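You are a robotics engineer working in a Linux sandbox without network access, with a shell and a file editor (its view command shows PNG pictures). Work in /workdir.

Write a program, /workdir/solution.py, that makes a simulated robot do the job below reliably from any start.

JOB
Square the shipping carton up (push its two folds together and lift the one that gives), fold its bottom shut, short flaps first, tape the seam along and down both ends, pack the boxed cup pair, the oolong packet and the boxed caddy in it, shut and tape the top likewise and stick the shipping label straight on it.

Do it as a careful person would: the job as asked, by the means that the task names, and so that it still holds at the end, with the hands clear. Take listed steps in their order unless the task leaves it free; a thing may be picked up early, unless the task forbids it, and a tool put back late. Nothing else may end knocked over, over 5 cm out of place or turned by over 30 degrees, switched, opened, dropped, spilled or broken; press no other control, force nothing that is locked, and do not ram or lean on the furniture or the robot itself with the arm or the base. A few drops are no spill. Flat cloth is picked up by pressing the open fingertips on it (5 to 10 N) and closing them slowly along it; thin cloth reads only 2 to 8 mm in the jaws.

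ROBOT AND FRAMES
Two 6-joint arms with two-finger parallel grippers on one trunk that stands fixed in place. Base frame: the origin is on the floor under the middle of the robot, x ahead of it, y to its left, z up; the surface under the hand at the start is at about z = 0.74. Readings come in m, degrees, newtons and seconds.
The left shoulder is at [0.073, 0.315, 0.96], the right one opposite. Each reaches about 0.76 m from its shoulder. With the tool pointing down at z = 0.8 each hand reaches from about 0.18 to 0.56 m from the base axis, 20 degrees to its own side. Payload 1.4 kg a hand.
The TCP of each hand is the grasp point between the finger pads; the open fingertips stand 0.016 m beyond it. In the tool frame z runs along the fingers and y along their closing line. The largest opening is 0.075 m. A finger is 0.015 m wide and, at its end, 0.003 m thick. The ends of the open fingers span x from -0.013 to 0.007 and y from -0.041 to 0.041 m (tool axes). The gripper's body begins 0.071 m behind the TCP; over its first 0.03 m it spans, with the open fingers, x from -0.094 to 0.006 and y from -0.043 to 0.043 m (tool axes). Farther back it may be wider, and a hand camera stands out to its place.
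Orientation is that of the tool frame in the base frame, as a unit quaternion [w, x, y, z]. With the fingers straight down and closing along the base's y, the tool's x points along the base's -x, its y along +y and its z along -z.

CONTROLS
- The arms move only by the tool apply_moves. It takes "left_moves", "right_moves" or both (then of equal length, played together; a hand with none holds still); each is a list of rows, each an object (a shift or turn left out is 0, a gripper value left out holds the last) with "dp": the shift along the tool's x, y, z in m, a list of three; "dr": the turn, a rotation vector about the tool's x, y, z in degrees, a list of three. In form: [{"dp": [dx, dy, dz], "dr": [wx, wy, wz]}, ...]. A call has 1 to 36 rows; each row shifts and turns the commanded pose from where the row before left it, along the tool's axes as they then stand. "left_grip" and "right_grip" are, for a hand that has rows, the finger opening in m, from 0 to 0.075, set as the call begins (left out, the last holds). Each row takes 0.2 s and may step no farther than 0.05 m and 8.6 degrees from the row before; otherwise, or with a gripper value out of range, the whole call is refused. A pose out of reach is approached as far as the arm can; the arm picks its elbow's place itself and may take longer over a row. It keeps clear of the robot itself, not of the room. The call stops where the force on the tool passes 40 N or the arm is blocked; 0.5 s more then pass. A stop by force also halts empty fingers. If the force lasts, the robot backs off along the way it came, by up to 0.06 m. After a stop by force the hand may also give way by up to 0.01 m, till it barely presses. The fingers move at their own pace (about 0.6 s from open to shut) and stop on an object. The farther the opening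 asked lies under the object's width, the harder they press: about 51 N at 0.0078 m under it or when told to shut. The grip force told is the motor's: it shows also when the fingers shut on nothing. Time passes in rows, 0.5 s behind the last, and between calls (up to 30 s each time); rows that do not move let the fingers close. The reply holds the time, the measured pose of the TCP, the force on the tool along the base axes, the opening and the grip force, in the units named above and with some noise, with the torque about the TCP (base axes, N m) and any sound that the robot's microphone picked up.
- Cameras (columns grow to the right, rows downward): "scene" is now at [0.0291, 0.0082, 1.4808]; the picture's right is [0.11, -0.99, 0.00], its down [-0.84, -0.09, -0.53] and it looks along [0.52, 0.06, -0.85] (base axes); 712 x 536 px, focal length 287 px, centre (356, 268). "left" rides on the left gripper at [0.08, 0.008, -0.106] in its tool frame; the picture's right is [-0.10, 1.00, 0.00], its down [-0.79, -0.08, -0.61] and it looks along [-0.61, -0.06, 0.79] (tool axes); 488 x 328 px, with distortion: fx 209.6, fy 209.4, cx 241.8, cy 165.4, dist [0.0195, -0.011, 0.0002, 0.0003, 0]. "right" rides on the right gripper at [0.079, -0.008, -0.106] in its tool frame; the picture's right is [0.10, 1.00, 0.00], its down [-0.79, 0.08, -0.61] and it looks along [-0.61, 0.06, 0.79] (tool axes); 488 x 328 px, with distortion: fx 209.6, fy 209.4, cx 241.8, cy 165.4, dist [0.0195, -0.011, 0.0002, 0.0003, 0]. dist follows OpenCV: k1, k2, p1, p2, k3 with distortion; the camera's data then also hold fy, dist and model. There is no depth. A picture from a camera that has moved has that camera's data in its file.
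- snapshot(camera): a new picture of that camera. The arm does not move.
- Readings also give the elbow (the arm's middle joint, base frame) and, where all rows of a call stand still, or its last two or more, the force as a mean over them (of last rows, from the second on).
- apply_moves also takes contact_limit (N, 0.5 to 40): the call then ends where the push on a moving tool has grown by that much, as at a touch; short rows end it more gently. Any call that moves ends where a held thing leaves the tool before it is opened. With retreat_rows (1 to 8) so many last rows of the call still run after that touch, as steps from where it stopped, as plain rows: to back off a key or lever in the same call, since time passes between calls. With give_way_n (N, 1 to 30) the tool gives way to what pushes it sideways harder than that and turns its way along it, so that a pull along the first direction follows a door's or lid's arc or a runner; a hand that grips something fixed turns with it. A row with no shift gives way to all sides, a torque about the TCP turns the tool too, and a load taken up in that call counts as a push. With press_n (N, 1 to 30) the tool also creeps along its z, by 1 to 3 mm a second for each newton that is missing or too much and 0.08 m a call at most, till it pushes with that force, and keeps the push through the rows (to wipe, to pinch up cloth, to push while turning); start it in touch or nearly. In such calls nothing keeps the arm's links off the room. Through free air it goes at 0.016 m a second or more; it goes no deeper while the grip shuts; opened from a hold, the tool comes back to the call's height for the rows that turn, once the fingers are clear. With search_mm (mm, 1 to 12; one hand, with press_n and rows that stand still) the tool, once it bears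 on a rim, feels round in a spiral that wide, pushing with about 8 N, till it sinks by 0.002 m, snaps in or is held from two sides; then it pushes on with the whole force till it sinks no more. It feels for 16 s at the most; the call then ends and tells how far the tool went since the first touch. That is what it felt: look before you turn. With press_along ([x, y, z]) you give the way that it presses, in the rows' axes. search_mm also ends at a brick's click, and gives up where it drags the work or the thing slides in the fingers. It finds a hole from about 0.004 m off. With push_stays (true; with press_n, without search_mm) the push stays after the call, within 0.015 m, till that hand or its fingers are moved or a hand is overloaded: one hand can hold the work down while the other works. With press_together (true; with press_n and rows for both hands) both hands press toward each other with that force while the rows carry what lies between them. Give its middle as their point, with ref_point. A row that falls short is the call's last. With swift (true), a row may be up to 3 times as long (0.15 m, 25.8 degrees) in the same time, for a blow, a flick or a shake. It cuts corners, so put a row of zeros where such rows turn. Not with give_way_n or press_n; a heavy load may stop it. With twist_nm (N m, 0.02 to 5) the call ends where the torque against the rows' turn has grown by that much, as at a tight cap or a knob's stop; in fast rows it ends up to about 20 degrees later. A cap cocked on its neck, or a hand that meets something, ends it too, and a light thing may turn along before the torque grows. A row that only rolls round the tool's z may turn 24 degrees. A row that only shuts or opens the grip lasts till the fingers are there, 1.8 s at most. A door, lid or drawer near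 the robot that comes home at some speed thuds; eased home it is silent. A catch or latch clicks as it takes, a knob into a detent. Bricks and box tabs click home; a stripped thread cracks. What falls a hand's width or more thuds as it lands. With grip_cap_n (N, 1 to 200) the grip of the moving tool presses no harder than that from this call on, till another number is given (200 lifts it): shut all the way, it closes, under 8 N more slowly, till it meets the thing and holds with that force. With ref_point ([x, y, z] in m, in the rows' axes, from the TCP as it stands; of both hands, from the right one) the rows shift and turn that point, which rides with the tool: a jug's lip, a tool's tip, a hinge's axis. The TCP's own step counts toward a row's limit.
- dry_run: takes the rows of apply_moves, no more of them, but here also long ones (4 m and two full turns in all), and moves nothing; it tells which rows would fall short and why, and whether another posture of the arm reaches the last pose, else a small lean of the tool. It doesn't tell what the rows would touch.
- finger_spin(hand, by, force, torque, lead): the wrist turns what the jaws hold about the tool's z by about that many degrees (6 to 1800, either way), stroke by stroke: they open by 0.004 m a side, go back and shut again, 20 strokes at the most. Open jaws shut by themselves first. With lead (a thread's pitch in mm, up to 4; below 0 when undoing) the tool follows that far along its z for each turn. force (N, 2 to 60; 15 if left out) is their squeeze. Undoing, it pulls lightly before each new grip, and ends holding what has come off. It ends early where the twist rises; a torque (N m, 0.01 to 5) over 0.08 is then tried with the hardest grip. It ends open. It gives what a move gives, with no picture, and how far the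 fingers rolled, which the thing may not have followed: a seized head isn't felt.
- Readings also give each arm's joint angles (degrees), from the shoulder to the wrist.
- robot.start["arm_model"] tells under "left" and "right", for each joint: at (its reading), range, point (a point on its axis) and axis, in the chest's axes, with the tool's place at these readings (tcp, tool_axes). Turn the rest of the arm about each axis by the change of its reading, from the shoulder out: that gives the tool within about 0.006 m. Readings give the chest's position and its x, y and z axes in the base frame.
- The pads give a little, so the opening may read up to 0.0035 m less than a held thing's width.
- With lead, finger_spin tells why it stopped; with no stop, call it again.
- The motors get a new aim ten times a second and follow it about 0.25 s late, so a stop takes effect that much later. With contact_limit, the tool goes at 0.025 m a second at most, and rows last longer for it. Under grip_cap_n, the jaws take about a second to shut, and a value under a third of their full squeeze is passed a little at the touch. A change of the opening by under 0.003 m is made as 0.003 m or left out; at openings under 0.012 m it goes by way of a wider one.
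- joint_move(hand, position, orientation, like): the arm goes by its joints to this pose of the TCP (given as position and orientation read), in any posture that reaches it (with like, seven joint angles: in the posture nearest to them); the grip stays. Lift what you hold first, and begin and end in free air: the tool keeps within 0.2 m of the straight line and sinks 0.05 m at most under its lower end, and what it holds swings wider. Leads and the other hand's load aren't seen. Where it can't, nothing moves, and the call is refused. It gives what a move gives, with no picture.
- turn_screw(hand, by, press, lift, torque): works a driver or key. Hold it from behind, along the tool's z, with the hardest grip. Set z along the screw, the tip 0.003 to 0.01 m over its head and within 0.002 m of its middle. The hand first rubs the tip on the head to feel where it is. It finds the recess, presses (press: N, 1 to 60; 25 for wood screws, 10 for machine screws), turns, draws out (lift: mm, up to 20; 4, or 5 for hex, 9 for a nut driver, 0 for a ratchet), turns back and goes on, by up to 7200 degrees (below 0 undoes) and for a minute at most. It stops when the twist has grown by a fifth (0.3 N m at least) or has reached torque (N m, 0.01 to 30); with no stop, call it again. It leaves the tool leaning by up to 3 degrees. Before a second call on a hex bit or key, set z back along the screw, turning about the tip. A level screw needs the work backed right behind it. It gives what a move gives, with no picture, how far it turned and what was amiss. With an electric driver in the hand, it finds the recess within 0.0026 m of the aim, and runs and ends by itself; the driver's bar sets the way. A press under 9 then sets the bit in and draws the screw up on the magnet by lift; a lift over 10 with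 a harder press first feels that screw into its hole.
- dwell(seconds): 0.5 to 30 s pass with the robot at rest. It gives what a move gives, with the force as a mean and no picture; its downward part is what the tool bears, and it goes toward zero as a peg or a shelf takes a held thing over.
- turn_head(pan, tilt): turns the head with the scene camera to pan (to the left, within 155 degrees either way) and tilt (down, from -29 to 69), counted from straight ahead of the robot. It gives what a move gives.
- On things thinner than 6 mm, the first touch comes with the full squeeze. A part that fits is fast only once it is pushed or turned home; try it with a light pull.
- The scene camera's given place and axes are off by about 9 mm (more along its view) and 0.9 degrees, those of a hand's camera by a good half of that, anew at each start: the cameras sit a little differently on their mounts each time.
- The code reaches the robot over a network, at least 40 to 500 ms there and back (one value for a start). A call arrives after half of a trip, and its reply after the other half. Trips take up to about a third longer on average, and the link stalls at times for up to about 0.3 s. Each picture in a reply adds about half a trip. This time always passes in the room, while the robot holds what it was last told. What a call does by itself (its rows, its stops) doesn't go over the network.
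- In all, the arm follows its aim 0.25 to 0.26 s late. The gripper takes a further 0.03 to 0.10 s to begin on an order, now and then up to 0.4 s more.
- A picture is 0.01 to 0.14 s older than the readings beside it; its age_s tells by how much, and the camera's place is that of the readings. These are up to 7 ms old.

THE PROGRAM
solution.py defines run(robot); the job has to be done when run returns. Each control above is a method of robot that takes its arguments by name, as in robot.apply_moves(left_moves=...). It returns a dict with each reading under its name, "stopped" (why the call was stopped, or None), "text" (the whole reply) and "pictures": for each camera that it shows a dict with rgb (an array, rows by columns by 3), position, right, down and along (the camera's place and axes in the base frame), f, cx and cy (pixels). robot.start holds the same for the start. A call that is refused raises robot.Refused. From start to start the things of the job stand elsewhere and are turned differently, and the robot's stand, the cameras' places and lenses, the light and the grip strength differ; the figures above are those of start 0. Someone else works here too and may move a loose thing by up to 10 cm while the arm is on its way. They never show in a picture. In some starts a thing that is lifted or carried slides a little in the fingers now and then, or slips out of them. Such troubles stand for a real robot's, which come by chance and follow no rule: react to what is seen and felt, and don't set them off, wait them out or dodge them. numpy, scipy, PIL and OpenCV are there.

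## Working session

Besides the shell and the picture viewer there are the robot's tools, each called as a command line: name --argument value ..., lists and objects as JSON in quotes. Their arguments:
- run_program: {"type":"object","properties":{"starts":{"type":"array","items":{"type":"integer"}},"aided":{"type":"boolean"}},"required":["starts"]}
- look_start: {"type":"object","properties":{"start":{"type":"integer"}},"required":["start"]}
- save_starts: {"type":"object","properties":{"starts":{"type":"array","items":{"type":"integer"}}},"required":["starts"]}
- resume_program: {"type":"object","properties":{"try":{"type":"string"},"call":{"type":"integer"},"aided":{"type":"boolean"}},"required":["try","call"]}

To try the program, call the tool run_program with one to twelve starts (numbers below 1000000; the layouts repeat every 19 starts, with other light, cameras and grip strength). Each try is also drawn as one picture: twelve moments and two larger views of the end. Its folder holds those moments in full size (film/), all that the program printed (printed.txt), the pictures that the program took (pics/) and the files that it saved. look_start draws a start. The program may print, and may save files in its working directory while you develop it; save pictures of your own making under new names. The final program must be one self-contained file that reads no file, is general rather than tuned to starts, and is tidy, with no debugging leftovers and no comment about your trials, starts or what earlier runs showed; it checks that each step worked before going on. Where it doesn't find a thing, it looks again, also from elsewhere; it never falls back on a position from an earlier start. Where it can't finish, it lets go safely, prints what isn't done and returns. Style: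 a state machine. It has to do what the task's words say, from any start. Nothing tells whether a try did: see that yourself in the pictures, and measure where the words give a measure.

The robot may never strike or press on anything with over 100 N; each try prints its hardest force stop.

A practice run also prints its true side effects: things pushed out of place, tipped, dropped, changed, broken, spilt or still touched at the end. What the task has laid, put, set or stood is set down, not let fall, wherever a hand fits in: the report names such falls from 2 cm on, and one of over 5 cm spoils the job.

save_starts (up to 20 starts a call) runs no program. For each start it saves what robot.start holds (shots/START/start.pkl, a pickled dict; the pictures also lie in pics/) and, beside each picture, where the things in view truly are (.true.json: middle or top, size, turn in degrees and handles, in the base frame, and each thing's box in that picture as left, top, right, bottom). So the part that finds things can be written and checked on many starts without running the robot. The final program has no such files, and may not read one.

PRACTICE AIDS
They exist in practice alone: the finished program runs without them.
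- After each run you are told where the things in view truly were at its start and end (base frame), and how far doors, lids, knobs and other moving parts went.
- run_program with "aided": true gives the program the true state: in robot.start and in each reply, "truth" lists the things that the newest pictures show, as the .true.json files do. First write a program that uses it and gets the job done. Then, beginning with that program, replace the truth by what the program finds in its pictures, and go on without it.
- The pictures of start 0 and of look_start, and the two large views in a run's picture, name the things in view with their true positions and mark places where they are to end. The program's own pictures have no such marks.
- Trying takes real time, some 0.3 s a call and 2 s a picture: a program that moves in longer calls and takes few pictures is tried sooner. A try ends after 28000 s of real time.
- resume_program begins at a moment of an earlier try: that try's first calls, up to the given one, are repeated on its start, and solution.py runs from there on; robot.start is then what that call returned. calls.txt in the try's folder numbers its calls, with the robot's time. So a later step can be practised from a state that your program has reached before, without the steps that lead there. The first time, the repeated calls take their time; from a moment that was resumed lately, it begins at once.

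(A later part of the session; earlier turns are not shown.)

```bash
cd /workdir && ls && cat build.sh && wc -l src/* && cat src/p1_geometry.py src/p2_arms.py
```

```text
__pycache__
build.sh
cal1.py
cal2.py
cal3.py
cal4.py
cap.py
e1.py
e10.py
e11.py
e12.py
e13.py
e14.py
e15.py
e16.py
e17.py
e18.py
e19.py
e2.py
e20.py
e21.py
e22.py
e23.py
e24.py
e25.py
e26.py
e27.py
e28.py
e29.py
e3.py
e30.py
e31.py
e32.py
e33.py
e34.py
e35.py
e36.py
e37.py
e38.py
e4.py
e5.py
e6.py
e7.py
e8.py
e9.py
fit.py
fit2.py
grid.py
hc.py
kin.py
last.sh
lay.py
lg.sh
lib0.py
lib1.py
lib2.py
load.py
mk.sh
mock.py
mock2.py
pics
rect.py
replay.py
runs
sf2.py
sf3.py
sf4.py
sf5.py
sf6.py
sf7.py
sfm.py
shots
show.sh
solution.py
src
start0
t.py
tmp
#!/bin/bash
# build.sh [extra files]
cd /workdir; cat src/p[0-9]*.py "$@" > solution.py; python3 -m py_compile solution.py
  244 src/p1_geometry.py
  232 src/p2_arms.py
  273 src/p3_calib.py
  305 src/p4_things.py
  101 src/p5_bench.py
  121 src/p6_poses.py
   15 src/x_carve.py
   19 src/x_collect.py
 1310 total
"""Set up, pack, tape and label a shipping carton with two arms.

The program first calibrates arms and cameras against each other and maps the table.  A state
machine (class Job) then works through the steps; each state looks, acts, checks its result and
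names the next state.  Lengths are in m, angles in degrees, forces in N.  A pose is a pair
(position, rotation matrix) in the base frame.
"""
import contextlib
import copy
import itertools
import math
import re

import cv2
import numpy as np
from scipy import ndimage
from scipy.linalg import block_diag
from scipy.sparse.csgraph import connected_components
from scipy.spatial.transform import Rotation

# ---------------------------------------------------------------- geometry

HANDS = ('left', 'right')
SIDE = {'left': 1, 'right': -1}
OTHER = {'left': 'right', 'right': 'left'}
TABLE = .74
EYE = np.eye(3)


class Setback(Exception):
    """A step did not work; the state machine looks again and decides how to go on."""


def vec(*x):
    return np.array(x, float)


def unit(v):
    return np.asarray(v, float) / np.linalg.norm(v)


def sin(a):
    return math.sin(math.radians(a))


def cos(a):
    return math.cos(math.radians(a))


def acos(x):
    return math.degrees(math.acos(min(1, max(-1, x))))


def wrap(a, period=360):
    return (a + period / 2) % period - period / 2


def Rx(a):
    return vec([1, 0, 0], [0, cos(a), -sin(a)], [0, sin(a), cos(a)])


def Ry(a):
    return vec([cos(a), 0, sin(a)], [0, 1, 0], [-sin(a), 0, cos(a)])


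def Rz(a):
    return vec([cos(a), -sin(a), 0], [sin(a), cos(a), 0], [0, 0, 1])


def rotvec(R):
    return Rotation.from_matrix(R).as_rotvec(degrees=True)


def rotmat(v):
    return cv2.Rodrigues(np.radians(v))[0]


def heading(v):
    return math.degrees(math.atan2(v[1], v[0]))


def frame(x, y, yaw, z=0.):
    return vec(x, y, z), Rz(yaw)


def on(F, pose):
    """A pose given in the frame F, in the base frame."""
    return F[0] + F[1] @ pose[0], F[1] @ pose[1]


def inverse(F):
    return -F[1].T @ F[0], F[1].T


def shifted(pose, d):
    return pose[0] + d, pose[1]


def raised(pose, dz):
    return shifted(pose, vec(0, 0, dz))


def blend(a, b, n):
    """n even steps from pose a to pose b."""
    turn = rotvec(a[1].T @ b[1])
    return [(a[0] + (b[0] - a[0]) * k / n, a[1] @ rotmat(turn * k / n)) for k in range(1, n + 1)]


def steps(a, b, step, turn):
    angle = acos((np.trace(a[1].T @ b[1]) - 1) / 2)
    return max(1, math.ceil(max(np.linalg.norm(b[0] - a[0]) / step, angle / turn)))


# ---------------------------------------------------------------- arm model

DOWN = np.diag([-1., 1, -1])
TIP = vec(-.003, 0, .016)
WRIST_TO_TCP = vec(.044, 0, .1663)
UPPER_ARM, FOREARM, WRIST_LINK = .264, vec(-.06, 0, .245), .074
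LIMITS = vec([-148, 173], [-88, 118], [2, 175], [-88, 88], [2, 178], [-118, 118])
STIFFNESS = vec(80, 80, 80, 10, 10, 10)        # N m per radian


def pointing(azimuth, tilt):
    """Fingers tilted from straight down toward an azimuth, with the camera on the lower side."""
    return Rz(azimuth) @ Ry(-tilt) @ DOWN


def tips(p, R, point=TIP):
    """The TCP's pose that puts a point of the tool (the fingertips) at p."""
    return np.asarray(p, float) - R @ point, R


# Balls (x, y, z, radius) that cover the links.
FINGER = vec(*[(x, y, z, r) for xs, y, z, r in (((.002, -.008), .001, .012, .004),
                                                ((0, -.016, -.032), .004, -.008, .006),
                                                ((-.002, -.027, -.052), .008, -.032, .01),
                                                ((-.004, -.04, -.075), .014, -.058, .014)) for x in xs])
PALM = vec(*[(x, y, -.082, .019) for x in (-.074, -.04, -.006) for y in (-.028, .028)], (-.044, 0, -.118, .034))
CAMERA_POST = vec((.02, .01, -.118, .012), (.05, .011, -.117, .011), (.088, .012, -.118, .02))
UPPER = vec(*[(0, 0, z, .046) for z in (.09, .15, .21, .264)])
FORE = vec(*[(-.06, 0, z, r) for z, r in ((.03, .042), (.1, .034), (.17, .032), (.245, .04))])
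WRIST = vec((0, 0, .03, .034), (0, 0, .074, .036), (-.056, 0, .07, .034))


class Chain:
    """The links and joints of one arm."""

    def __init__(self, hand):
        self.side, self.base, self.limits = SIDE[hand], frame(.06, .3 * SIDE[hand], 0, .96), LIMITS

    def links(self, q):
        """Frames of the upper arm, forearm, wrist link and tool."""
        s = self.side
        R1 = self.base[1] @ Rz(-s * q[0])
        p1, R2 = self.base[0] + .02 * R1[:, 0], R1 @ Ry(q[1])
        p2, R3 = p1 + UPPER_ARM * R2[:, 2], R2 @ Ry(q[2])
        p3, R4 = p2 + R3 @ FOREARM, R3 @ Ry(q[3])
        R = R4 @ Rx(-s * q[4]) @ Ry(q[5]) @ Rx(90 * s)
        return (p1, R2), (p2, R3), (p3, R4), (p3 + WRIST_LINK * R4[:, 2] + R @ WRIST_TO_TCP, R)

    def fk(self, q):
        return self.links(q)[3]

    def ik(self, pose):
        """Joint angles for a pose, and the margin to the nearest limit (degrees, or mm of reach)."""
        s, (p, R) = self.side, on(inverse(self.base), pose)
        w = p - R @ WRIST_TO_TCP
        azimuth = heading(w)
        M = Rz(-azimuth) @ R @ Rx(-90 * s)
        pitch = (heading((-s * M[2, 1], -s * M[0, 1])) + 60) % 360 - 60
        r, z = math.hypot(w[0], w[1]) - .02 - WRIST_LINK * sin(pitch), w[2] - WRIST_LINK * cos(pitch)
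        a, b, d = UPPER_ARM, math.hypot(*FOREARM), math.hypot(r, z)
        bend = acos((d * d - a * a - b * b) / (2 * a * b))
        q2 = heading((z, r)) - heading((a + b * cos(bend), b * sin(bend)))
        q3 = bend + heading((FOREARM[2], -FOREARM[0]))
        q = vec(-s * azimuth, q2, q3, pitch - q2 - q3, acos(M[1, 1]), heading((s * M[1, 2], -s * M[1, 0])))
        return q, min((q - self.limits[:, 0]).min(), (self.limits[:, 1] - q).min(), (a + b - d) * 1000)

    def torques(self, q, force, point):
        """Joint torques of a force at a point of the tool."""
        upper, fore, wrist, tool = self.links(q)
        s, centre = self.side, wrist[0] + WRIST_LINK * wrist[1][:, 2]
        axes = vec(-s * self.base[1][:, 2], upper[1][:, 1], fore[1][:, 1], wrist[1][:, 1], -s * wrist[1][:, 0],
                   -s * tool[1][:, 2])
        places = vec(self.base[0], upper[0], fore[0], wrist[0], centre, centre)
        return (np.cross(tool[0] + tool[1] @ point - places, force) * axes).sum(1)

    def nearest(self, pose_of, units, need=6, span=8):
        """The pose nearest to pose_of(0, 0) that the arm reaches well."""
        best = None
        for i, j in sorted(itertools.product(range(-span, span + 1), repeat=2), key=lambda k: math.hypot(*k)):
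            pose = pose_of(i * units[0], j * units[1])
            margin = self.ik(pose)[1]
            if margin >= need:
                return pose
            if best is None or margin > best[0]:
                best = margin, pose
        return best[1]

    def ball_groups(self, q, width):
        """Balls that cover the arm and its hand, in convex groups."""
        upper, fore, wrist, tool = self.links(q)
        finger = FINGER + (0, width / 2, 0, 0)
        return [placed(F, b) for F, b in ((upper, UPPER), (fore, FORE), (wrist, WRIST), (tool, PALM), (tool, finger),
                                          (tool, finger * (1, -1, 1, 1)), (tool, CAMERA_POST * (1, self.side, 1, 1)))]


def placed(F, spheres):
    out = spheres.copy()
    out[:, :3] = F[0] + spheres[:, :3] @ F[1].T
    return out


def box(F, low, high):
    """An obstacle: the box between two corners given in the frame F."""
    low, high = vec(*low), vec(*high)
    return F[0] + F[1] @ (low + high) / 2, F[1], (high - low) / 2


def corners(obstacle):
    centre, axes, half = obstacle
    return centre + vec(*itertools.product((-1, 1), repeat=3)) * half @ axes.T


class Room:
    """Obstacles: boxes, and perhaps a function that gives the distance of points from further ones."""

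    def __init__(self, boxes, field=None):
        self.boxes, self.field = boxes, field
        self.centres, self.axes, self.halves = (np.array(x) for x in zip(*boxes))

    def __add__(self, boxes):
        return Room(self.boxes + boxes, self.field)

    def gap(self, spheres):
        """The least distance of balls from the obstacles."""
        d = np.abs((spheres[None, :, :3] - self.centres[:, None]) @ self.axes) - self.halves[:, None]
        d = (np.sqrt((np.maximum(d, 0) ** 2).sum(2)) + np.minimum(d.max(2), 0)).min(0)
        return ((np.minimum(d, self.field(spheres[:, :3])) if self.field else d) - spheres[:, 3]).min()


def ball_gap(a, b):
    return (np.linalg.norm(a[:, None, :3] - b[None, :, :3], axis=2) - a[:, None, 3] - b[None, :, 3]).min()

# ---------------------------------------------------------------- arm control

BASE = frame(0, 0, 0)
PLATE = box(BASE, (-.2, -.56, .8), (.178, .56, .862))
BODY = Room([PLATE, box(BASE, (-.08, -.05, .8), (.04, .05, 1.6))])
SAG = vec(0, 1.3, .2, 3, 7, 0)                 # degrees that a link droops for each metre of lever
REST = vec(-35, -20, 120, 70, 90, 0)


class Arm(Chain):
    """What is known about one arm: where it is meant to be, and how it errs."""

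    def __init__(self, name):
        super().__init__(name)
        self.name, self.nominal = name, Chain(name)
        self.offset = np.zeros(6)              # true minus read joint angles
        self.backlash = vec(.18, .03, .03, .02, .07, .03)
        self.friction = vec(.35, 1.3, .95, .9, .85, .85)   # degrees that a joint trails its command
        self.lead = np.zeros(6)                # the way that each joint last turned, -1 to 1
        self.trim = np.zeros(6)
        self.push = np.zeros(3)
        self.point = TIP                       # where on the tool the push acts
        self.load = None                       # balls that cover what the hand holds
        self.read = self.width = self.opening = self.aim = self.command = None

    def error(self, q):
        return self.offset - self.backlash * self.lead + SAG * self.torques(q, (0, 0, -1), (-.04, 0, -.13))

    @property
    def q(self):
        return self.read + self.error(self.read)

    @property
    def pose(self):
        return self.fk(self.q)

    def balls(self, q=None):
        q = self.q if q is None else q
        held = [] if self.load is None else [placed(self.fk(q), self.load)]
        return np.vstack(self.ball_groups(q, max(self.width, self.opening)) + held)

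    def ease(self, pose, room, width=0., clearance=.02):
        """1 for a pose that is well within reach and clear of obstacles, 0 for one that only just is."""
        q, margin = self.ik(pose)
        if margin < 0:
            return margin / 6
        spheres = np.vstack(self.ball_groups(q, width))
        return min(1, margin / 6, room.gap(spheres) / clearance, BODY.gap(spheres[5:]) / .012)

    def rebase(self):
        """Go on from where the arm has come to rest."""
        self.aim, self.command, self.push = self.pose, self.nominal.fk(self.read), np.zeros(3)

    def command_for(self, q, before, push):
        """The pose to command so that the arm truly stands at q and pushes as asked."""
        self.lead += (np.sign(q - before) - self.lead) * np.minimum(1, abs(q - before) / .12)
        q = (q - self.error(q) + self.lead * self.friction + self.trim
             + np.degrees(self.torques(q, push, self.point) / STIFFNESS))
        return self.nominal.fk(np.clip(q, LIMITS[:, 0] + .5, LIMITS[:, 1] - .5))


class Arms:
    """Moves both arms to true poses, with feed-forward for friction, backlash and pushes."""

    def __init__(self, robot):
        self.robot = robot
        self.arm = {h: Arm(h) for h in HANDS}
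        self.heard, self.stopped, self.slipped = [], None, False
        self.note(robot.start)
        for arm in self.arm.values():
            arm.opening = arm.width
            arm.rebase()

    def __getitem__(self, hand):
        return self.arm[hand]

    def note(self, reply):
        for h, arm in self.arm.items():
            arm.read, arm.width = np.delete(reply[h + '_joint angles'], 2), reply[h + '_width']
        for sounds in re.findall(r'heard: (.*)', reply['text']):
            self.heard += re.findall(r'\w+', sounds)
        return reply

    def wait(self, seconds):
        self.note(self.robot.dwell(seconds=seconds))

    def play(self, paths, grip=None, push=None, hold=1, **options):
        """Run equally long lists of poses; pushes are ramped over them.  False if cut short."""
        count, push = len(next(iter(paths.values()))), push or {}
        rows = {h: [self[h].command] for h in paths}
        before = {h: self[h].ik(self[h].aim)[0] for h in paths}
        for k in [*range(count)] + [count - 1] * hold:
            goal = {}
            for h, path in paths.items():
                arm, (q, margin) = self[h], self[h].ik(path[k])
                if margin < -4:
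                    raise Setback(f'a pose is out of the {h} arm\'s reach')
                force = arm.push + (push.get(h, arm.push) - arm.push) * (k + 1) / count
                goal[h], before[h] = arm.command_for(q, before[h], force), q
            n = max(steps(rows[h][-1], goal[h], .049, 8.5) for h in paths)
            for h in paths:
                rows[h] += blend(rows[h][-1], goal[h], n)
        for h, path in paths.items():
            self[h].aim, self[h].push = path[-1], vec(*push.get(h, self[h].push))
            self[h].opening = (grip or {}).get(h, self[h].opening)
        if not options:
            rows = {h: rows.get(h, [self[h].command] * max(map(len, rows.values()))) for h in HANDS}
        for h, width in (grip or {}).items():
            options[h + '_grip'] = float(width)
        return self.send({h: r[1:] for h, r in rows.items()}, options)

    def send(self, rows, options):
        self.stopped = None
        while left := len(next(iter(rows.values()))):
            size, call = math.ceil(left / math.ceil(left / 36)), dict(options)
            for h, path in rows.items():
                call[h + '_moves'] = [{'dp': (a[1].T @ (b[0] - a[0])).tolist(), 'dr': rotvec(a[1].T @ b[1]).tolist()}
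                                      for a, b in zip([self[h].command] + path, path[:size])]
                self[h].command = path[size - 1]
            reply = self.note(self.robot.apply_moves(**call))
            if 'held thing' in (reply['stopped'] or ''):
                self.slipped = True
                k = min(size, int(re.search(r'in row (\d+)', reply['text']).group(1))) - 1
                here = {h: self[h].nominal.fk(self[h].read) for h in rows}
                n = max(steps(here[h], rows[h][k], .02, 5) for h in rows)
                for h in rows:
                    self[h].command, rows[h] = here[h], blend(here[h], rows[h][k], n) + rows[h][k + 1:]
            elif reply['stopped'] or 'out of reach' in reply['text']:
                self.stopped = reply['stopped'] or 'out of reach'
                for h in rows:
                    self[h].rebase()
                return False
            else:
                rows = {h: path[size:] for h, path in rows.items()}
        return True

    def go(self, *waypoints, step=.012, turn=6, rows=1, **how):
        """Straight moves through waypoints, each a dict of poses by hand."""
        paths = {h: [self[h].aim] for h in waypoints[0]}
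        for way in waypoints:
            n = max(rows, *(steps(paths[h][-1], way[h], step, turn) for h in paths))
            for h, path in paths.items():
                path += blend(path[-1], way[h], n)
        return self.play({h: path[1:] for h, path in paths.items()}, **how)

    def stay(self, rows=3, grip=None, push=None, **how):
        """Change the grip or the push on the spot."""
        return self.go({h: self[h].aim for h in {**(grip or {}), **(push or {})}}, rows=rows, grip=grip, push=push, **how)

    def settle(self, *hands):
        """Take out what the joints still lack of their aim."""
        for h in hands:
            arm = self[h]
            error = arm.ik(arm.aim)[0] - arm.q
            error *= abs(error) > (.15, .35, .2, .3, .3, .3)
            arm.trim = np.clip(arm.trim + np.where(error * arm.lead > 0, 1, .5) * error, -1.5, 1.5)
            arm.lead = np.where(error != 0, np.sign(error), arm.lead)
        self.go({h: self[h].aim for h in hands})

    def route(self, hand, goal, room, other, clearance=.018):
        """Joint angles along a free way to the goal (two trees grown toward each other), or None."""
        arm, rng, room = self[hand], np.random.default_rng(0), room + [box(BASE, (-1, -1, 0), (1, 1, TABLE))]

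        def space(spheres):
            return min(room.gap(spheres), BODY.gap(spheres[5:]), ball_gap(spheres, other) - .01)

        start = arm.ik(arm.aim)[0]
        ends = [(arm.balls(q), space(arm.balls(q))) for q in (start, goal)]
        if ends[1][1] < -.02:
            return None

        def free(q):
            spheres = arm.balls(q)
            return space(spheres) >= min(clearance, *(g - .003 + .15 * abs(spheres - s).max() for s, g in ends))

        def line(a, b):
            return np.linspace(a, b, 2 + int(abs((b - a) * (2, 2, 1.5, 1, 1, .7)).max() / 3))[1:]

        def grow(tree, target):
            way = min(tree, key=lambda w: np.linalg.norm(w[-1] - target))
            points = line(way[-1], target)
            reached = list(itertools.takewhile(free, points))
            if reached:
                tree.append(way + [reached[-1]])
            return len(reached) == len(points)

        trees, (p0, R0), (p1, R1) = [[[start]], [[goal]]], arm.aim, arm.fk(goal)
        targets = [goal] + [arm.ik((p + d, R))[0] for d in vec((0, 0, .04), (0, 0, .09), (0, .06 * SIDE[hand], .05))
                            for p, R in ((p0, R0), (p1, R1))]
        low = np.maximum(arm.limits[:, 0] + 1, (-45, -45, 0, -90, 0, -180))
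        for k in range(300):
            target = targets[k] if k < len(targets) else rng.normal((start + goal + REST) / 3, (25, 20, 20, 35, 30, 40))
            if all([grow(tree, np.clip(target, low, arm.limits[:, 1] - 1)) for tree in trees]):
                way = trees[0][-1] + trees[1][-1][-2::-1]
                out = [start]
                while len(way) > 1:
                    far = next((i for i in range(len(way) - 1, 1, -1) if all(map(free, line(way[0], way[i])))), 1)
                    out, way = out + list(line(way[0], way[far])), way[far:]
                return out
        return None

    def travel(self, goals, room, grip=None):
        """Bring hands to poses through free air, together where that is safe."""
        for h, width in (grip or {}).items():
            self[h].opening = width
        q = {h: self[h].ik(pose)[0] for h, pose in goals.items()}
        for order in itertools.permutations(goals):
            ways, at = {}, {h: self[h].q for h in HANDS}
            for h in order:
                ways[h] = self.route(h, q[h], room, self[OTHER[h]].balls(at[OTHER[h]]))
                at[h] = q[h]
            if None not in ways.values():
                break
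        else:
            raise Setback('there is no free way for the arm')
        legs = [{h: way} for h, way in ways.items()]
        if len(legs) == 2:
            n = max(map(len, ways.values()))
            both = {h: way + way[-1:] * (n - len(way)) for h, way in ways.items()}
            gaps = [ball_gap(self['left'].balls(a), self['right'].balls(b)) for a, b in zip(both['left'], both['right'])]
            if min(gaps) >= min(.03, gaps[0], gaps[-1]):
                legs = [both]
        for leg in legs:
            for h in leg:
                self[h].trim = np.zeros(6)
            paths = {h: [self[h].fk(x) for x in way[1:-1][1::2] + way[-1:]] for h, way in leg.items()}
            if not self.play(paths, {h: w for h, w in (grip or {}).items() if h in leg}, {h: np.zeros(3) for h in leg}):
                raise Setback('the arm was stopped on its way: ' + self.stopped)

    def park(self, room, hands=HANDS):
        self.travel({h: self[h].fk(REST) for h in hands}, room)
```

```bash
cd /workdir && cat src/p3_calib.py src/p6_poses.py
```

```text
# ---------------------------------------------------------------- cameras and calibration


def camera_pose(picture):
    u, _, vt = np.linalg.svd(np.column_stack([picture['right'], picture['down'], picture['along']]))
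    return vec(*picture['position']), u @ vt


def looking(eye, target, roll=0, lift=18):
    """A camera pose that has the target so many degrees above the picture's middle."""
    d = unit(target - eye)
    right = unit(np.cross(d, (0, 0, 1)))
    return eye, np.column_stack([right, np.cross(d, right), d]) @ Rz(roll) @ Rx(-lift)


class View:
    """A picture with the pose and lens of its camera."""

    def __init__(self, name, picture, pose, white):
        self.name, self.rgb, self.pose, self.white = name, picture['rgb'], pose, white
        self.focal, self.centre = vec(picture['f'], picture.get('fy', picture['f'])), vec(picture['cx'], picture['cy'])
        self.k1, self.k2 = picture.get('dist', (0, 0))[:2]
        self.hidden, self.tints = None, {}

    def stretch(self, x):
        r2 = np.minimum((x * x).sum(-1, keepdims=True), 3)
        return 1 + r2 * (self.k1 + self.k2 * r2)

    def depth(self, points):
        return (points - self.pose[0]) @ self.pose[1][:, 2]

    def pixels(self, points):
        c = (points - self.pose[0]) @ self.pose[1]
        x = c[..., :2] / np.maximum(c[..., 2:], .01)
        return x * self.stretch(x) * self.focal + self.centre

    def plane(self, pixels):
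        """Where the rays of pixels pass the plane 1 m before the camera, in its axes."""
        x = (pixels - self.centre) / self.focal
        x = x / self.stretch(x / self.stretch(x))
        return np.concatenate([x, np.ones_like(x[..., :1])], -1)

    def at_height(self, pixels, z):
        d = self.plane(pixels) @ self.pose[1].T
        return self.pose[0] + d * (z - self.pose[0][2]) / d[..., 2:]

    def cover(self, solids):
        """The pixels that convex solids, given by their corners, cover."""
        mask = np.zeros(self.rgb.shape[:2], np.uint8)
        for corners in solids:
            corners = corners[self.depth(corners) > .015]
            if len(corners) > 2:
                hull = cv2.convexHull(np.round(np.clip(self.pixels(corners), -3000, 3000) * 8).astype(np.int32))
                cv2.fillConvexPoly(mask, hull, 1, shift=3)
        return mask > 0

    def sample(self, image, pixels):
        grid = pixels.reshape(len(pixels), -1, 2).astype(np.float32)
        return cv2.remap(image, grid, None, cv2.INTER_LINEAR, borderMode=cv2.BORDER_REPLICATE).reshape(
            pixels.shape[:-1] + image.shape[2:])


def near_zone(focus):
    """Obstacles that fence in the space in which an arm can move before the table is mapped."""
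    return Room([box(BASE, (-1, -1, 0), (1, 1, .865))]) + [box(frame(0, 0, heading(focus) + a), (far, -1, 0), (1, 1, 1.04))
                                                           for a, far in ((-45, .6), (-15, .5), (10, .5), (45, .7))]


def calibration_poses(arm, mount, focus, count):
    """Safe and much different postures in which the hand's camera sees the focus, as a tour."""
    rng, found, fence = np.random.default_rng(1), [], near_zone(focus)
    for _ in range(6000):
        eye = rng.uniform((.15, -.25, .9), (.45, .4, 1.25)) * (1, arm.side, 1)
        pose = on(looking(eye, focus + rng.normal(0, .05, 3), rng.uniform(-110, 110), 14), inverse(mount))
        q, margin = arm.ik(pose)
        if margin > 10 and q[1] > -45 and 35 < q[4] < 145:
            spheres = arm.balls(q)
            if min(fence.gap(spheres), BODY.gap(spheres[5:]) - .02, (spheres[:, 1] * arm.side).min() + .12) > .015:
                found.append(q)
    found, chosen = np.array(found), [REST]
    for _ in range(count):
        spread = np.linalg.norm((found[:, None] - chosen) * (2, 1.5, 1.5, 1, 1, .7), axis=2).min(1)
        chosen.append(found[spread.argmax()])
    tour = [chosen.pop(0)]
    while chosen:
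        tour.append(chosen.pop(min(range(len(chosen)), key=lambda i: abs(chosen[i] - tour[-1]).max())))
    return [arm.fk(q) for q in tour[1:]]


def features(view):
    """Rays and descriptors of the marked points in a picture."""
    grey = cv2.resize(cv2.cvtColor(view.rgb, cv2.COLOR_RGB2GRAY), None, fx=2, fy=2, interpolation=cv2.INTER_CUBIC)
    keys, marks = cv2.SIFT_create(3000, contrastThreshold=.02).detectAndCompute(grey, 255 - 255 * cv2.resize(
        view.hidden.astype(np.uint8), grey.shape[::-1], interpolation=cv2.INTER_NEAREST))
    return view.plane((cv2.KeyPoint_convert(keys) + .25) / 2 - .5), np.sqrt(marks / marks.sum(1, keepdims=True))


def matches(a, b, seen_a, seen_b):
    """Pairs of features that show the same point in two views."""
    likeness = seen_a[1] @ seen_b[1].T
    i, j = np.arange(len(likeness)), likeness.argmax(1)
    best, mutual = likeness[i, j], likeness.argmax(0)[j] == i
    likeness[i, j] = 0
    keep = mutual & (1 - best < .64 * (1 - likeness.max(1)))
    i, j = i[keep], j[keep]
    ra, rb, base = seen_a[0][i] @ a.pose[1].T, seen_b[0][j] @ b.pose[1].T, b.pose[0] - a.pose[0]
    normal = np.cross(ra, rb)
    size = np.linalg.norm(normal, axis=1) + 1e-9
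    far = [(np.cross(base, r) * normal).sum(1) / size ** 2 for r in (ra, rb)]
    keep = (abs(normal @ base) / size < .05) & (np.minimum(*far) > .05) & (np.maximum(*far) < 1.5)
    i, j = i[keep], j[keep]
    if len(i) >= 10:
        _, keep = cv2.findEssentialMat(seen_a[0][i, :2], seen_b[0][j, :2], EYE, cv2.RANSAC, .999, 1.2 / 210)
        if keep is not None and keep.sum() >= 10:
            return zip(i[keep[:, 0] > 0], j[keep[:, 0] > 0])
    return []


def tracks(views):
    """For every sighting of a point that three views or more show: the view, the point and the ray."""
    seen, parent, groups = [features(v) for v in views], {}, {}

    def root(k, i):
        key = k, *np.round(seen[k][0][i], 4)
        while parent.setdefault(key, key) != key:
            key = parent[key]
        return key

    for a, b in itertools.combinations(range(len(views)), 2):
        for i, j in matches(views[a], views[b], seen[a], seen[b]):
            parent[root(a, i)] = root(b, j)
    for key in parent:
        top = key
        while parent[top] != top:
            top = parent[top]
        groups.setdefault(top, []).append(key)
    groups = [g for g in groups.values() if len({key[0] for key in g}) == len(g) >= 3]
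    table = np.array([(n, *key) for n, g in enumerate(groups) for key in g]).reshape(-1, 5)
    return table[:, 1].astype(int), table[:, 0].astype(int), table[:, 2:]


def adjust(views, sightings, poses_of, spread):
    """Bundle adjustment: the values x (0 +- spread) for which the camera poses poses_of(x) explain all sightings.

    Also gives the points, and for every sighting how many pixels it is off.
    """
    view, point, rays = sightings
    count, x = point.max() + 1, np.zeros(len(spread))
    focal = np.array([v.focal[0] for v in views])[view, None]

    def stacked(x):
        return [np.array(part) for part in zip(*poses_of(x))]

    def total(values, index, size):
        out = np.zeros((size,) + values.shape[1:])
        np.add.at(out, index, values)
        return out

    P, R = stacked(x)
    d = np.einsum('nij,nj->ni', R[view], rays / np.linalg.norm(rays, axis=1, keepdims=True))
    across = EYE - d[:, :, None] * d[:, None]
    X = np.linalg.solve(total(across, point, count) + 1e-6 * EYE, total(across @ P[view, :, None], point, count))[..., 0]
    for k in range(24):
        P, R = stacked(x)
        if k % 8 == 0:
            B = np.array([np.c_[p - P, Rotation.from_matrix(r @ R.transpose(0, 2, 1)).as_rotvec()].ravel() / 1e-4
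                          for p, r in map(stacked, x + 1e-4 * np.eye(len(x)))]).T
        v = X[point] - P[view]
        c = np.einsum('nji,nj->ni', R[view], v)
        z = np.maximum(c[:, 2:], .03)
        r = (c[:, :2] / z - rays[:, :2]) * focal
        off = np.linalg.norm(r, axis=1, keepdims=True)
        w = (c[:, 2:] > .03) / np.sqrt(1 + (off / max(.5, 20 * .7 ** k)) ** 2) / .6
        JX = np.concatenate([np.eye(2) / z[:, None], -(c[:, :2] / z ** 2)[..., None]], 2) * (focal * w)[..., None]
        JX = JX @ R[view].transpose(0, 2, 1)
        JC, r = np.concatenate([-JX, np.cross(JX, v[:, None])], 2), (r * w)[..., None]
        JXt, JCt = JX.transpose(0, 2, 1), JC.transpose(0, 2, 1)
        Vi, gx = np.linalg.inv(total(JXt @ JX, point, count) + 100 * EYE), total(JXt @ r, point, count)
        W = total(JCt @ JX, point * len(views) + view, count * len(views)).reshape(count, -1, 3)
        S = block_diag(*total(JCt @ JC, view, len(views))) - np.tensordot(W @ Vi, W, ((0, 2), (0, 2)))
        g = total(JCt @ r, view, len(views)).ravel() - (W @ Vi @ gx).sum(0)[:, 0]
        dx = np.linalg.solve(B.T @ S @ B + np.diag(spread ** -2.), -B.T @ g - x / spread ** 2)
        x, X = x + dx, X - (Vi @ (gx + ((B @ dx) @ W)[..., None]))[..., 0]
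    return x, X, off[:, 0]


def nudged(pose, x):
    """A pose shifted by x[:3] mm and turned by x[3:] degrees."""
    return on(pose, (x[:3] / 1000, rotmat(x[3:6])))


class Eyes:
    """Takes pictures with corrected camera poses and colours, and marks what the robot itself hides."""

    AROUND = vec(*[unit(d) for d in itertools.product((-1, 0, 1), repeat=3) if any(d)])

    def __init__(self, robot, arms):
        self.robot, self.arms = robot, arms
        pictures = robot.start['pictures']
        self.given = {h: on(inverse(arms[h].fk(arms[h].read)), camera_pose(pictures[h])) for h in HANDS}
        self.mount = dict(self.given)          # the pose of each hand's camera in its tool frame
        self.head = camera_pose(pictures['scene'])
        self.white = {name: np.ones(3) for name in pictures}

    def look(self, name='scene'):
        picture, arms = self.robot.snapshot(camera=name)['pictures'][name], self.arms
        if name in HANDS:
            arms[name].read = arms[name].nominal.ik(on(camera_pose(picture), inverse(self.given[name])))[0]
        view = View(name, picture, on(arms[name].pose, self.mount[name]) if name in HANDS else self.head, self.white[name])
        solids = [corners(PLATE)]
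        for h in HANDS:
            groups = arms[h].ball_groups(arms[h].q, arms[h].width)
            groups += [np.vstack([groups[2][1], groups[3][-1]])]
            for group in groups[3:6] if h == name else groups:
                radii = group[:, None, 3:] + (.002 if h == name else .005)
                solids.append((group[:, None, :3] + radii * self.AROUND).reshape(-1, 3))
        view.hidden = view.cover(solids)
        return view

    def calibrate(self, count=12):
        """Find the faults of joints and cameras from pictures of the bench.  Gives the views and the points seen."""
        arms, focus = self.arms, .6 * unit(self.head[1][:, 2] * (1, 1, 0)) + (0, 0, .83)
        fence, shots = near_zone(focus), []
        arms.travel({h: arms[h].fk(REST) for h in HANDS}, fence, {h: 0 for h in HANDS})
        views = [self.look()]
        for h in HANDS:
            for pose in calibration_poses(arms[h], self.mount[h], focus, count):
                with contextlib.suppress(Setback):
                    arms.travel({h: pose}, fence)
                    views.append(self.look(h))
                    shots.append((h, arms[h].q, arms[h].lead.copy()))
            arms.park(fence, [h])
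        return views, self.solve(views, shots)

    def solve(self, views, shots):
        def poses_of(x):
            fault, chance = dict(zip(HANDS, x[6:48].reshape(2, 21))), x[48:].reshape(-1, 6)
            return [nudged(self.head, x)] + [
                shifted(on(self.arms[h].fk(q + fault[h][:6] - fault[h][6:12] * lead + extra),
                           nudged(self.mount[h], fault[h][12:18])), fault[h][18:] / 1000)
                for (h, q, lead), extra in zip(shots, chance)]

        # for each arm: joint offsets, backlash, the camera's mount and the shoulder's place
        arm_spread = (.7, .5, .5, 3, 3, 3, .05, .04, .04, .08, .08, .08, 3.5, 3.5, 4.5, .4, .4, .4, 10, 5, 4)
        spread = np.r_[9, 9, 11, 1, .8, .8, arm_spread * 2, (.08, .08, .08, .15, .15, .15) * len(shots)]
        sightings = tracks(views)
        if len(sightings[0]) < 300:
            raise Setback('the cameras see too little to calibrate by')
        x, points, off = adjust(views, sightings, poses_of, spread)
        if np.median(off) > .8:
            raise Setback('the calibration does not fit the pictures')
        for name in self.white:
            rgb = np.vstack([v.rgb[~v.hidden][::7] for v in views if v.name == name]).astype(float)
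            rgb = rgb[(rgb.min(1) > np.percentile(rgb.min(1), 55)) & (rgb.max(1) < 250)]
            self.white[name] = np.median(rgb / rgb[:, 1:2], axis=0) * np.median(rgb[:, 1])
        for view, pose in zip(views, poses_of(x)):
            view.pose, view.white = pose, self.white[view.name]
        self.head = views[0].pose
        for h, fault in zip(HANDS, x[6:48].reshape(2, 21)):
            arm, self.mount[h] = self.arms[h], nudged(self.mount[h], fault[12:18])
            arm.offset, arm.backlash = arm.offset + fault[:6], arm.backlash + fault[6:12]
            arm.base, arm.limits = shifted(arm.base, fault[18:] / 1000), LIMITS + arm.offset[:, None]
            arm.aim = arm.pose
        return points[np.bincount(sightings[1], off < 1) >= 4]

    def reframe(self, F, views):
        """Move everything that is known about the robot, and some views, by F."""
        self.head = on(F, self.head)
        for view in views:
            view.pose = on(F, view.pose)
        for h in HANDS:
            self.arms[h].base, self.arms[h].aim = on(F, self.arms[h].base), on(F, self.arms[h].aim)

# ---------------------------------------------------------------- hand poses for the work
# Most are given in the carton's deck frame: y along the seam to the left, x away from the robot, z up,
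# with the origin in the middle at the height of the upper short flaps' hinges.

HINGE = Carton.WALL - Carton.BOARD             # from the carton's middle to those hinges
END = Carton.U + Carton.BOARD                  # from its middle to the outside of an end wall
LID = .0053                                    # from those hinges to the top of the shut carton
# the height of the carton's middle after 0 to 3 quarter turns: lying, bottom up, lying, upright
MIDDLE = TABLE + vec(.0735, .12, .0735, .0505)


def mirrored(x, y, z):
    """A vector for the left hand, and its mirror image for the right."""
    return {h: vec(x, SIDE[h] * y, z) for h in HANDS}


def pressing(arm, F, lift=0.):
    """Fingertips on the flat carton, whose middle is at F."""
    place = F[0] + F[1] @ (-.02, .11 * arm.side, .004 + lift)
    way = heading(place - arm.base[0])
    return arm.nearest(lambda turn, tilt: tips(place, pointing(way + turn, 8 + tilt)), (6, 3))


def clamping(arm, F, out=0., lift=0., splay=22):
    """Fingertips against an end wall from above, to slide the standing carton."""
    s = arm.side
    tilt = np.interp(-s * heading(F[1][:, 0]), (-60, 0, 60), (0, 20, 38))
    return arm.nearest(lambda i, j: on(F, tips((0, s * (END + .001 + out), lift - .025),
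                                               Ry(-tilt - i) @ Rx(-s * (splay + j)) @ DOWN)), (3, 1))


SPLAY, SPIN = 60, (-60, 44)                    # fingers 60 degrees from upright spin this far for a quarter turn


def spinning(hand, F, spin, out=0., lift=0.):
    """Fingertips against an end wall at F; the carton rolls with them as the hands spin."""
    s = SIDE[hand]
    return on(F, tips((0, s * (END + out), lift), Ry(-20) @ Rx(-s * SPLAY) @ DOWN @ Rz(-s * spin)))


def stop_pose(lift=0., out=0.):
    """The left fingertips on the table at the flat carton's left fold, in the frame of its lower long wall."""
    return tips((0, .107 + out, .002 + lift), Rx(-42) @ DOWN)


def raising(angle, radius=.142, tilt=42, depth=.016, lift=0.):
    """The right fingers at the fold that rises, in the same frame."""
    return tips((0, -Carton.U - radius * cos(angle), .0035 + radius * sin(angle) + lift), Rx(tilt) @ DOWN, vec(-.003, 0, depth))


def end_on(hand, roll, dip, forward):
    """The tool pointing in along the seam, its camera below and rolled toward the robot."""
    s = SIDE[hand]
    z = Rz(s * forward) @ Rx(s * dip) @ (0, -s, 0)
    camera = -vec(sin(roll), 0, cos(roll))
    x = unit(camera - z * (camera @ z))
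    return np.column_stack([x, np.cross(z, x), z])


def blade(hand, x, y, z, roll=15, width=0., back=.04):
    """The straight edge of the lower finger, some way back from its tip, on a short flap."""
    R = end_on(hand, roll, 20, 5)
    return tips((x, SIDE[hand] * y, z), R, vec(.006, -np.sign(R[2, 1]) * (width / 2 + .003 + .2 * back), .016 - back))


def on_flap(side, bend, y, radius, off):
    """A point just outside the far (1) or near (-1) long flap."""
    return side * (.072 - radius * sin(bend) + off * cos(bend)), y, .004 + radius * cos(bend) + off * sin(bend) / 2


def near_flap(hand, bend):
    s = SIDE[hand]
    return tips(on_flap(-1, bend, -s * .01, .056, .004), Ry(-35) @ Rx(-s * 25) @ DOWN)


def far_flap(hand, bend, y=.06):
    return tips(on_flap(1, bend, SIDE[hand] * y, .06, np.interp(bend, (0, 50), (.014, .006))), end_on(hand, 40, 25, 10),
                vec(.004, 0, .016))


# The gun is held from the far side for taping; the wrist reaches that grip only if the gun lies turned to the right.
TAPING_GRIP = vec(-.197, .033, -.006), Ry(-10) @ Rz(180) @ DOWN
UPRIGHT = vec([0, 0, -1], [0, -1, 0], [-1, 0, 0])


def roller(y, z, lean=0):
    """The gun's pose with its roller in the plane of the seam, and its handle leaning to the left."""
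    return vec(0, y, z), Rx(-lean) @ UPRIGHT


def bridging(z):
    """The open left fingers across the seam."""
    return tips((0, .055, z), pointing(-90, 38))


def holding_down(z):
    """The left fingertips on the far flap, beside the gun's way."""
    return tips((.054, 0, z), pointing(-143, 55))


def from_above(good, turn, tilt):
    """A grip on a good, in its frame."""
    return vec(0, 0, good.fixed_parts[0][:, 2].max() + .002), pointing(turn, tilt)


def pinching(azimuth, pitch):
    """Fingers that close up and down, with the camera on their left."""
    return Rz(azimuth) @ Ry(pitch) @ vec([0, 0, 1], [1, 0, 0], [0, 1, 0])


LABEL_X = -.036


def laying(angle, y=0., z=0.):
    """The right hand with the label, whose free end rests on the carton."""
    return tips((LABEL_X, .05 - .087 * cos(angle) + y, LID + .002 + .087 * sin(angle) + z), pinching(90, 28))


def rubbing(y, z):
    return tips((LABEL_X, y, LID + z), pointing(-90, 25))
```

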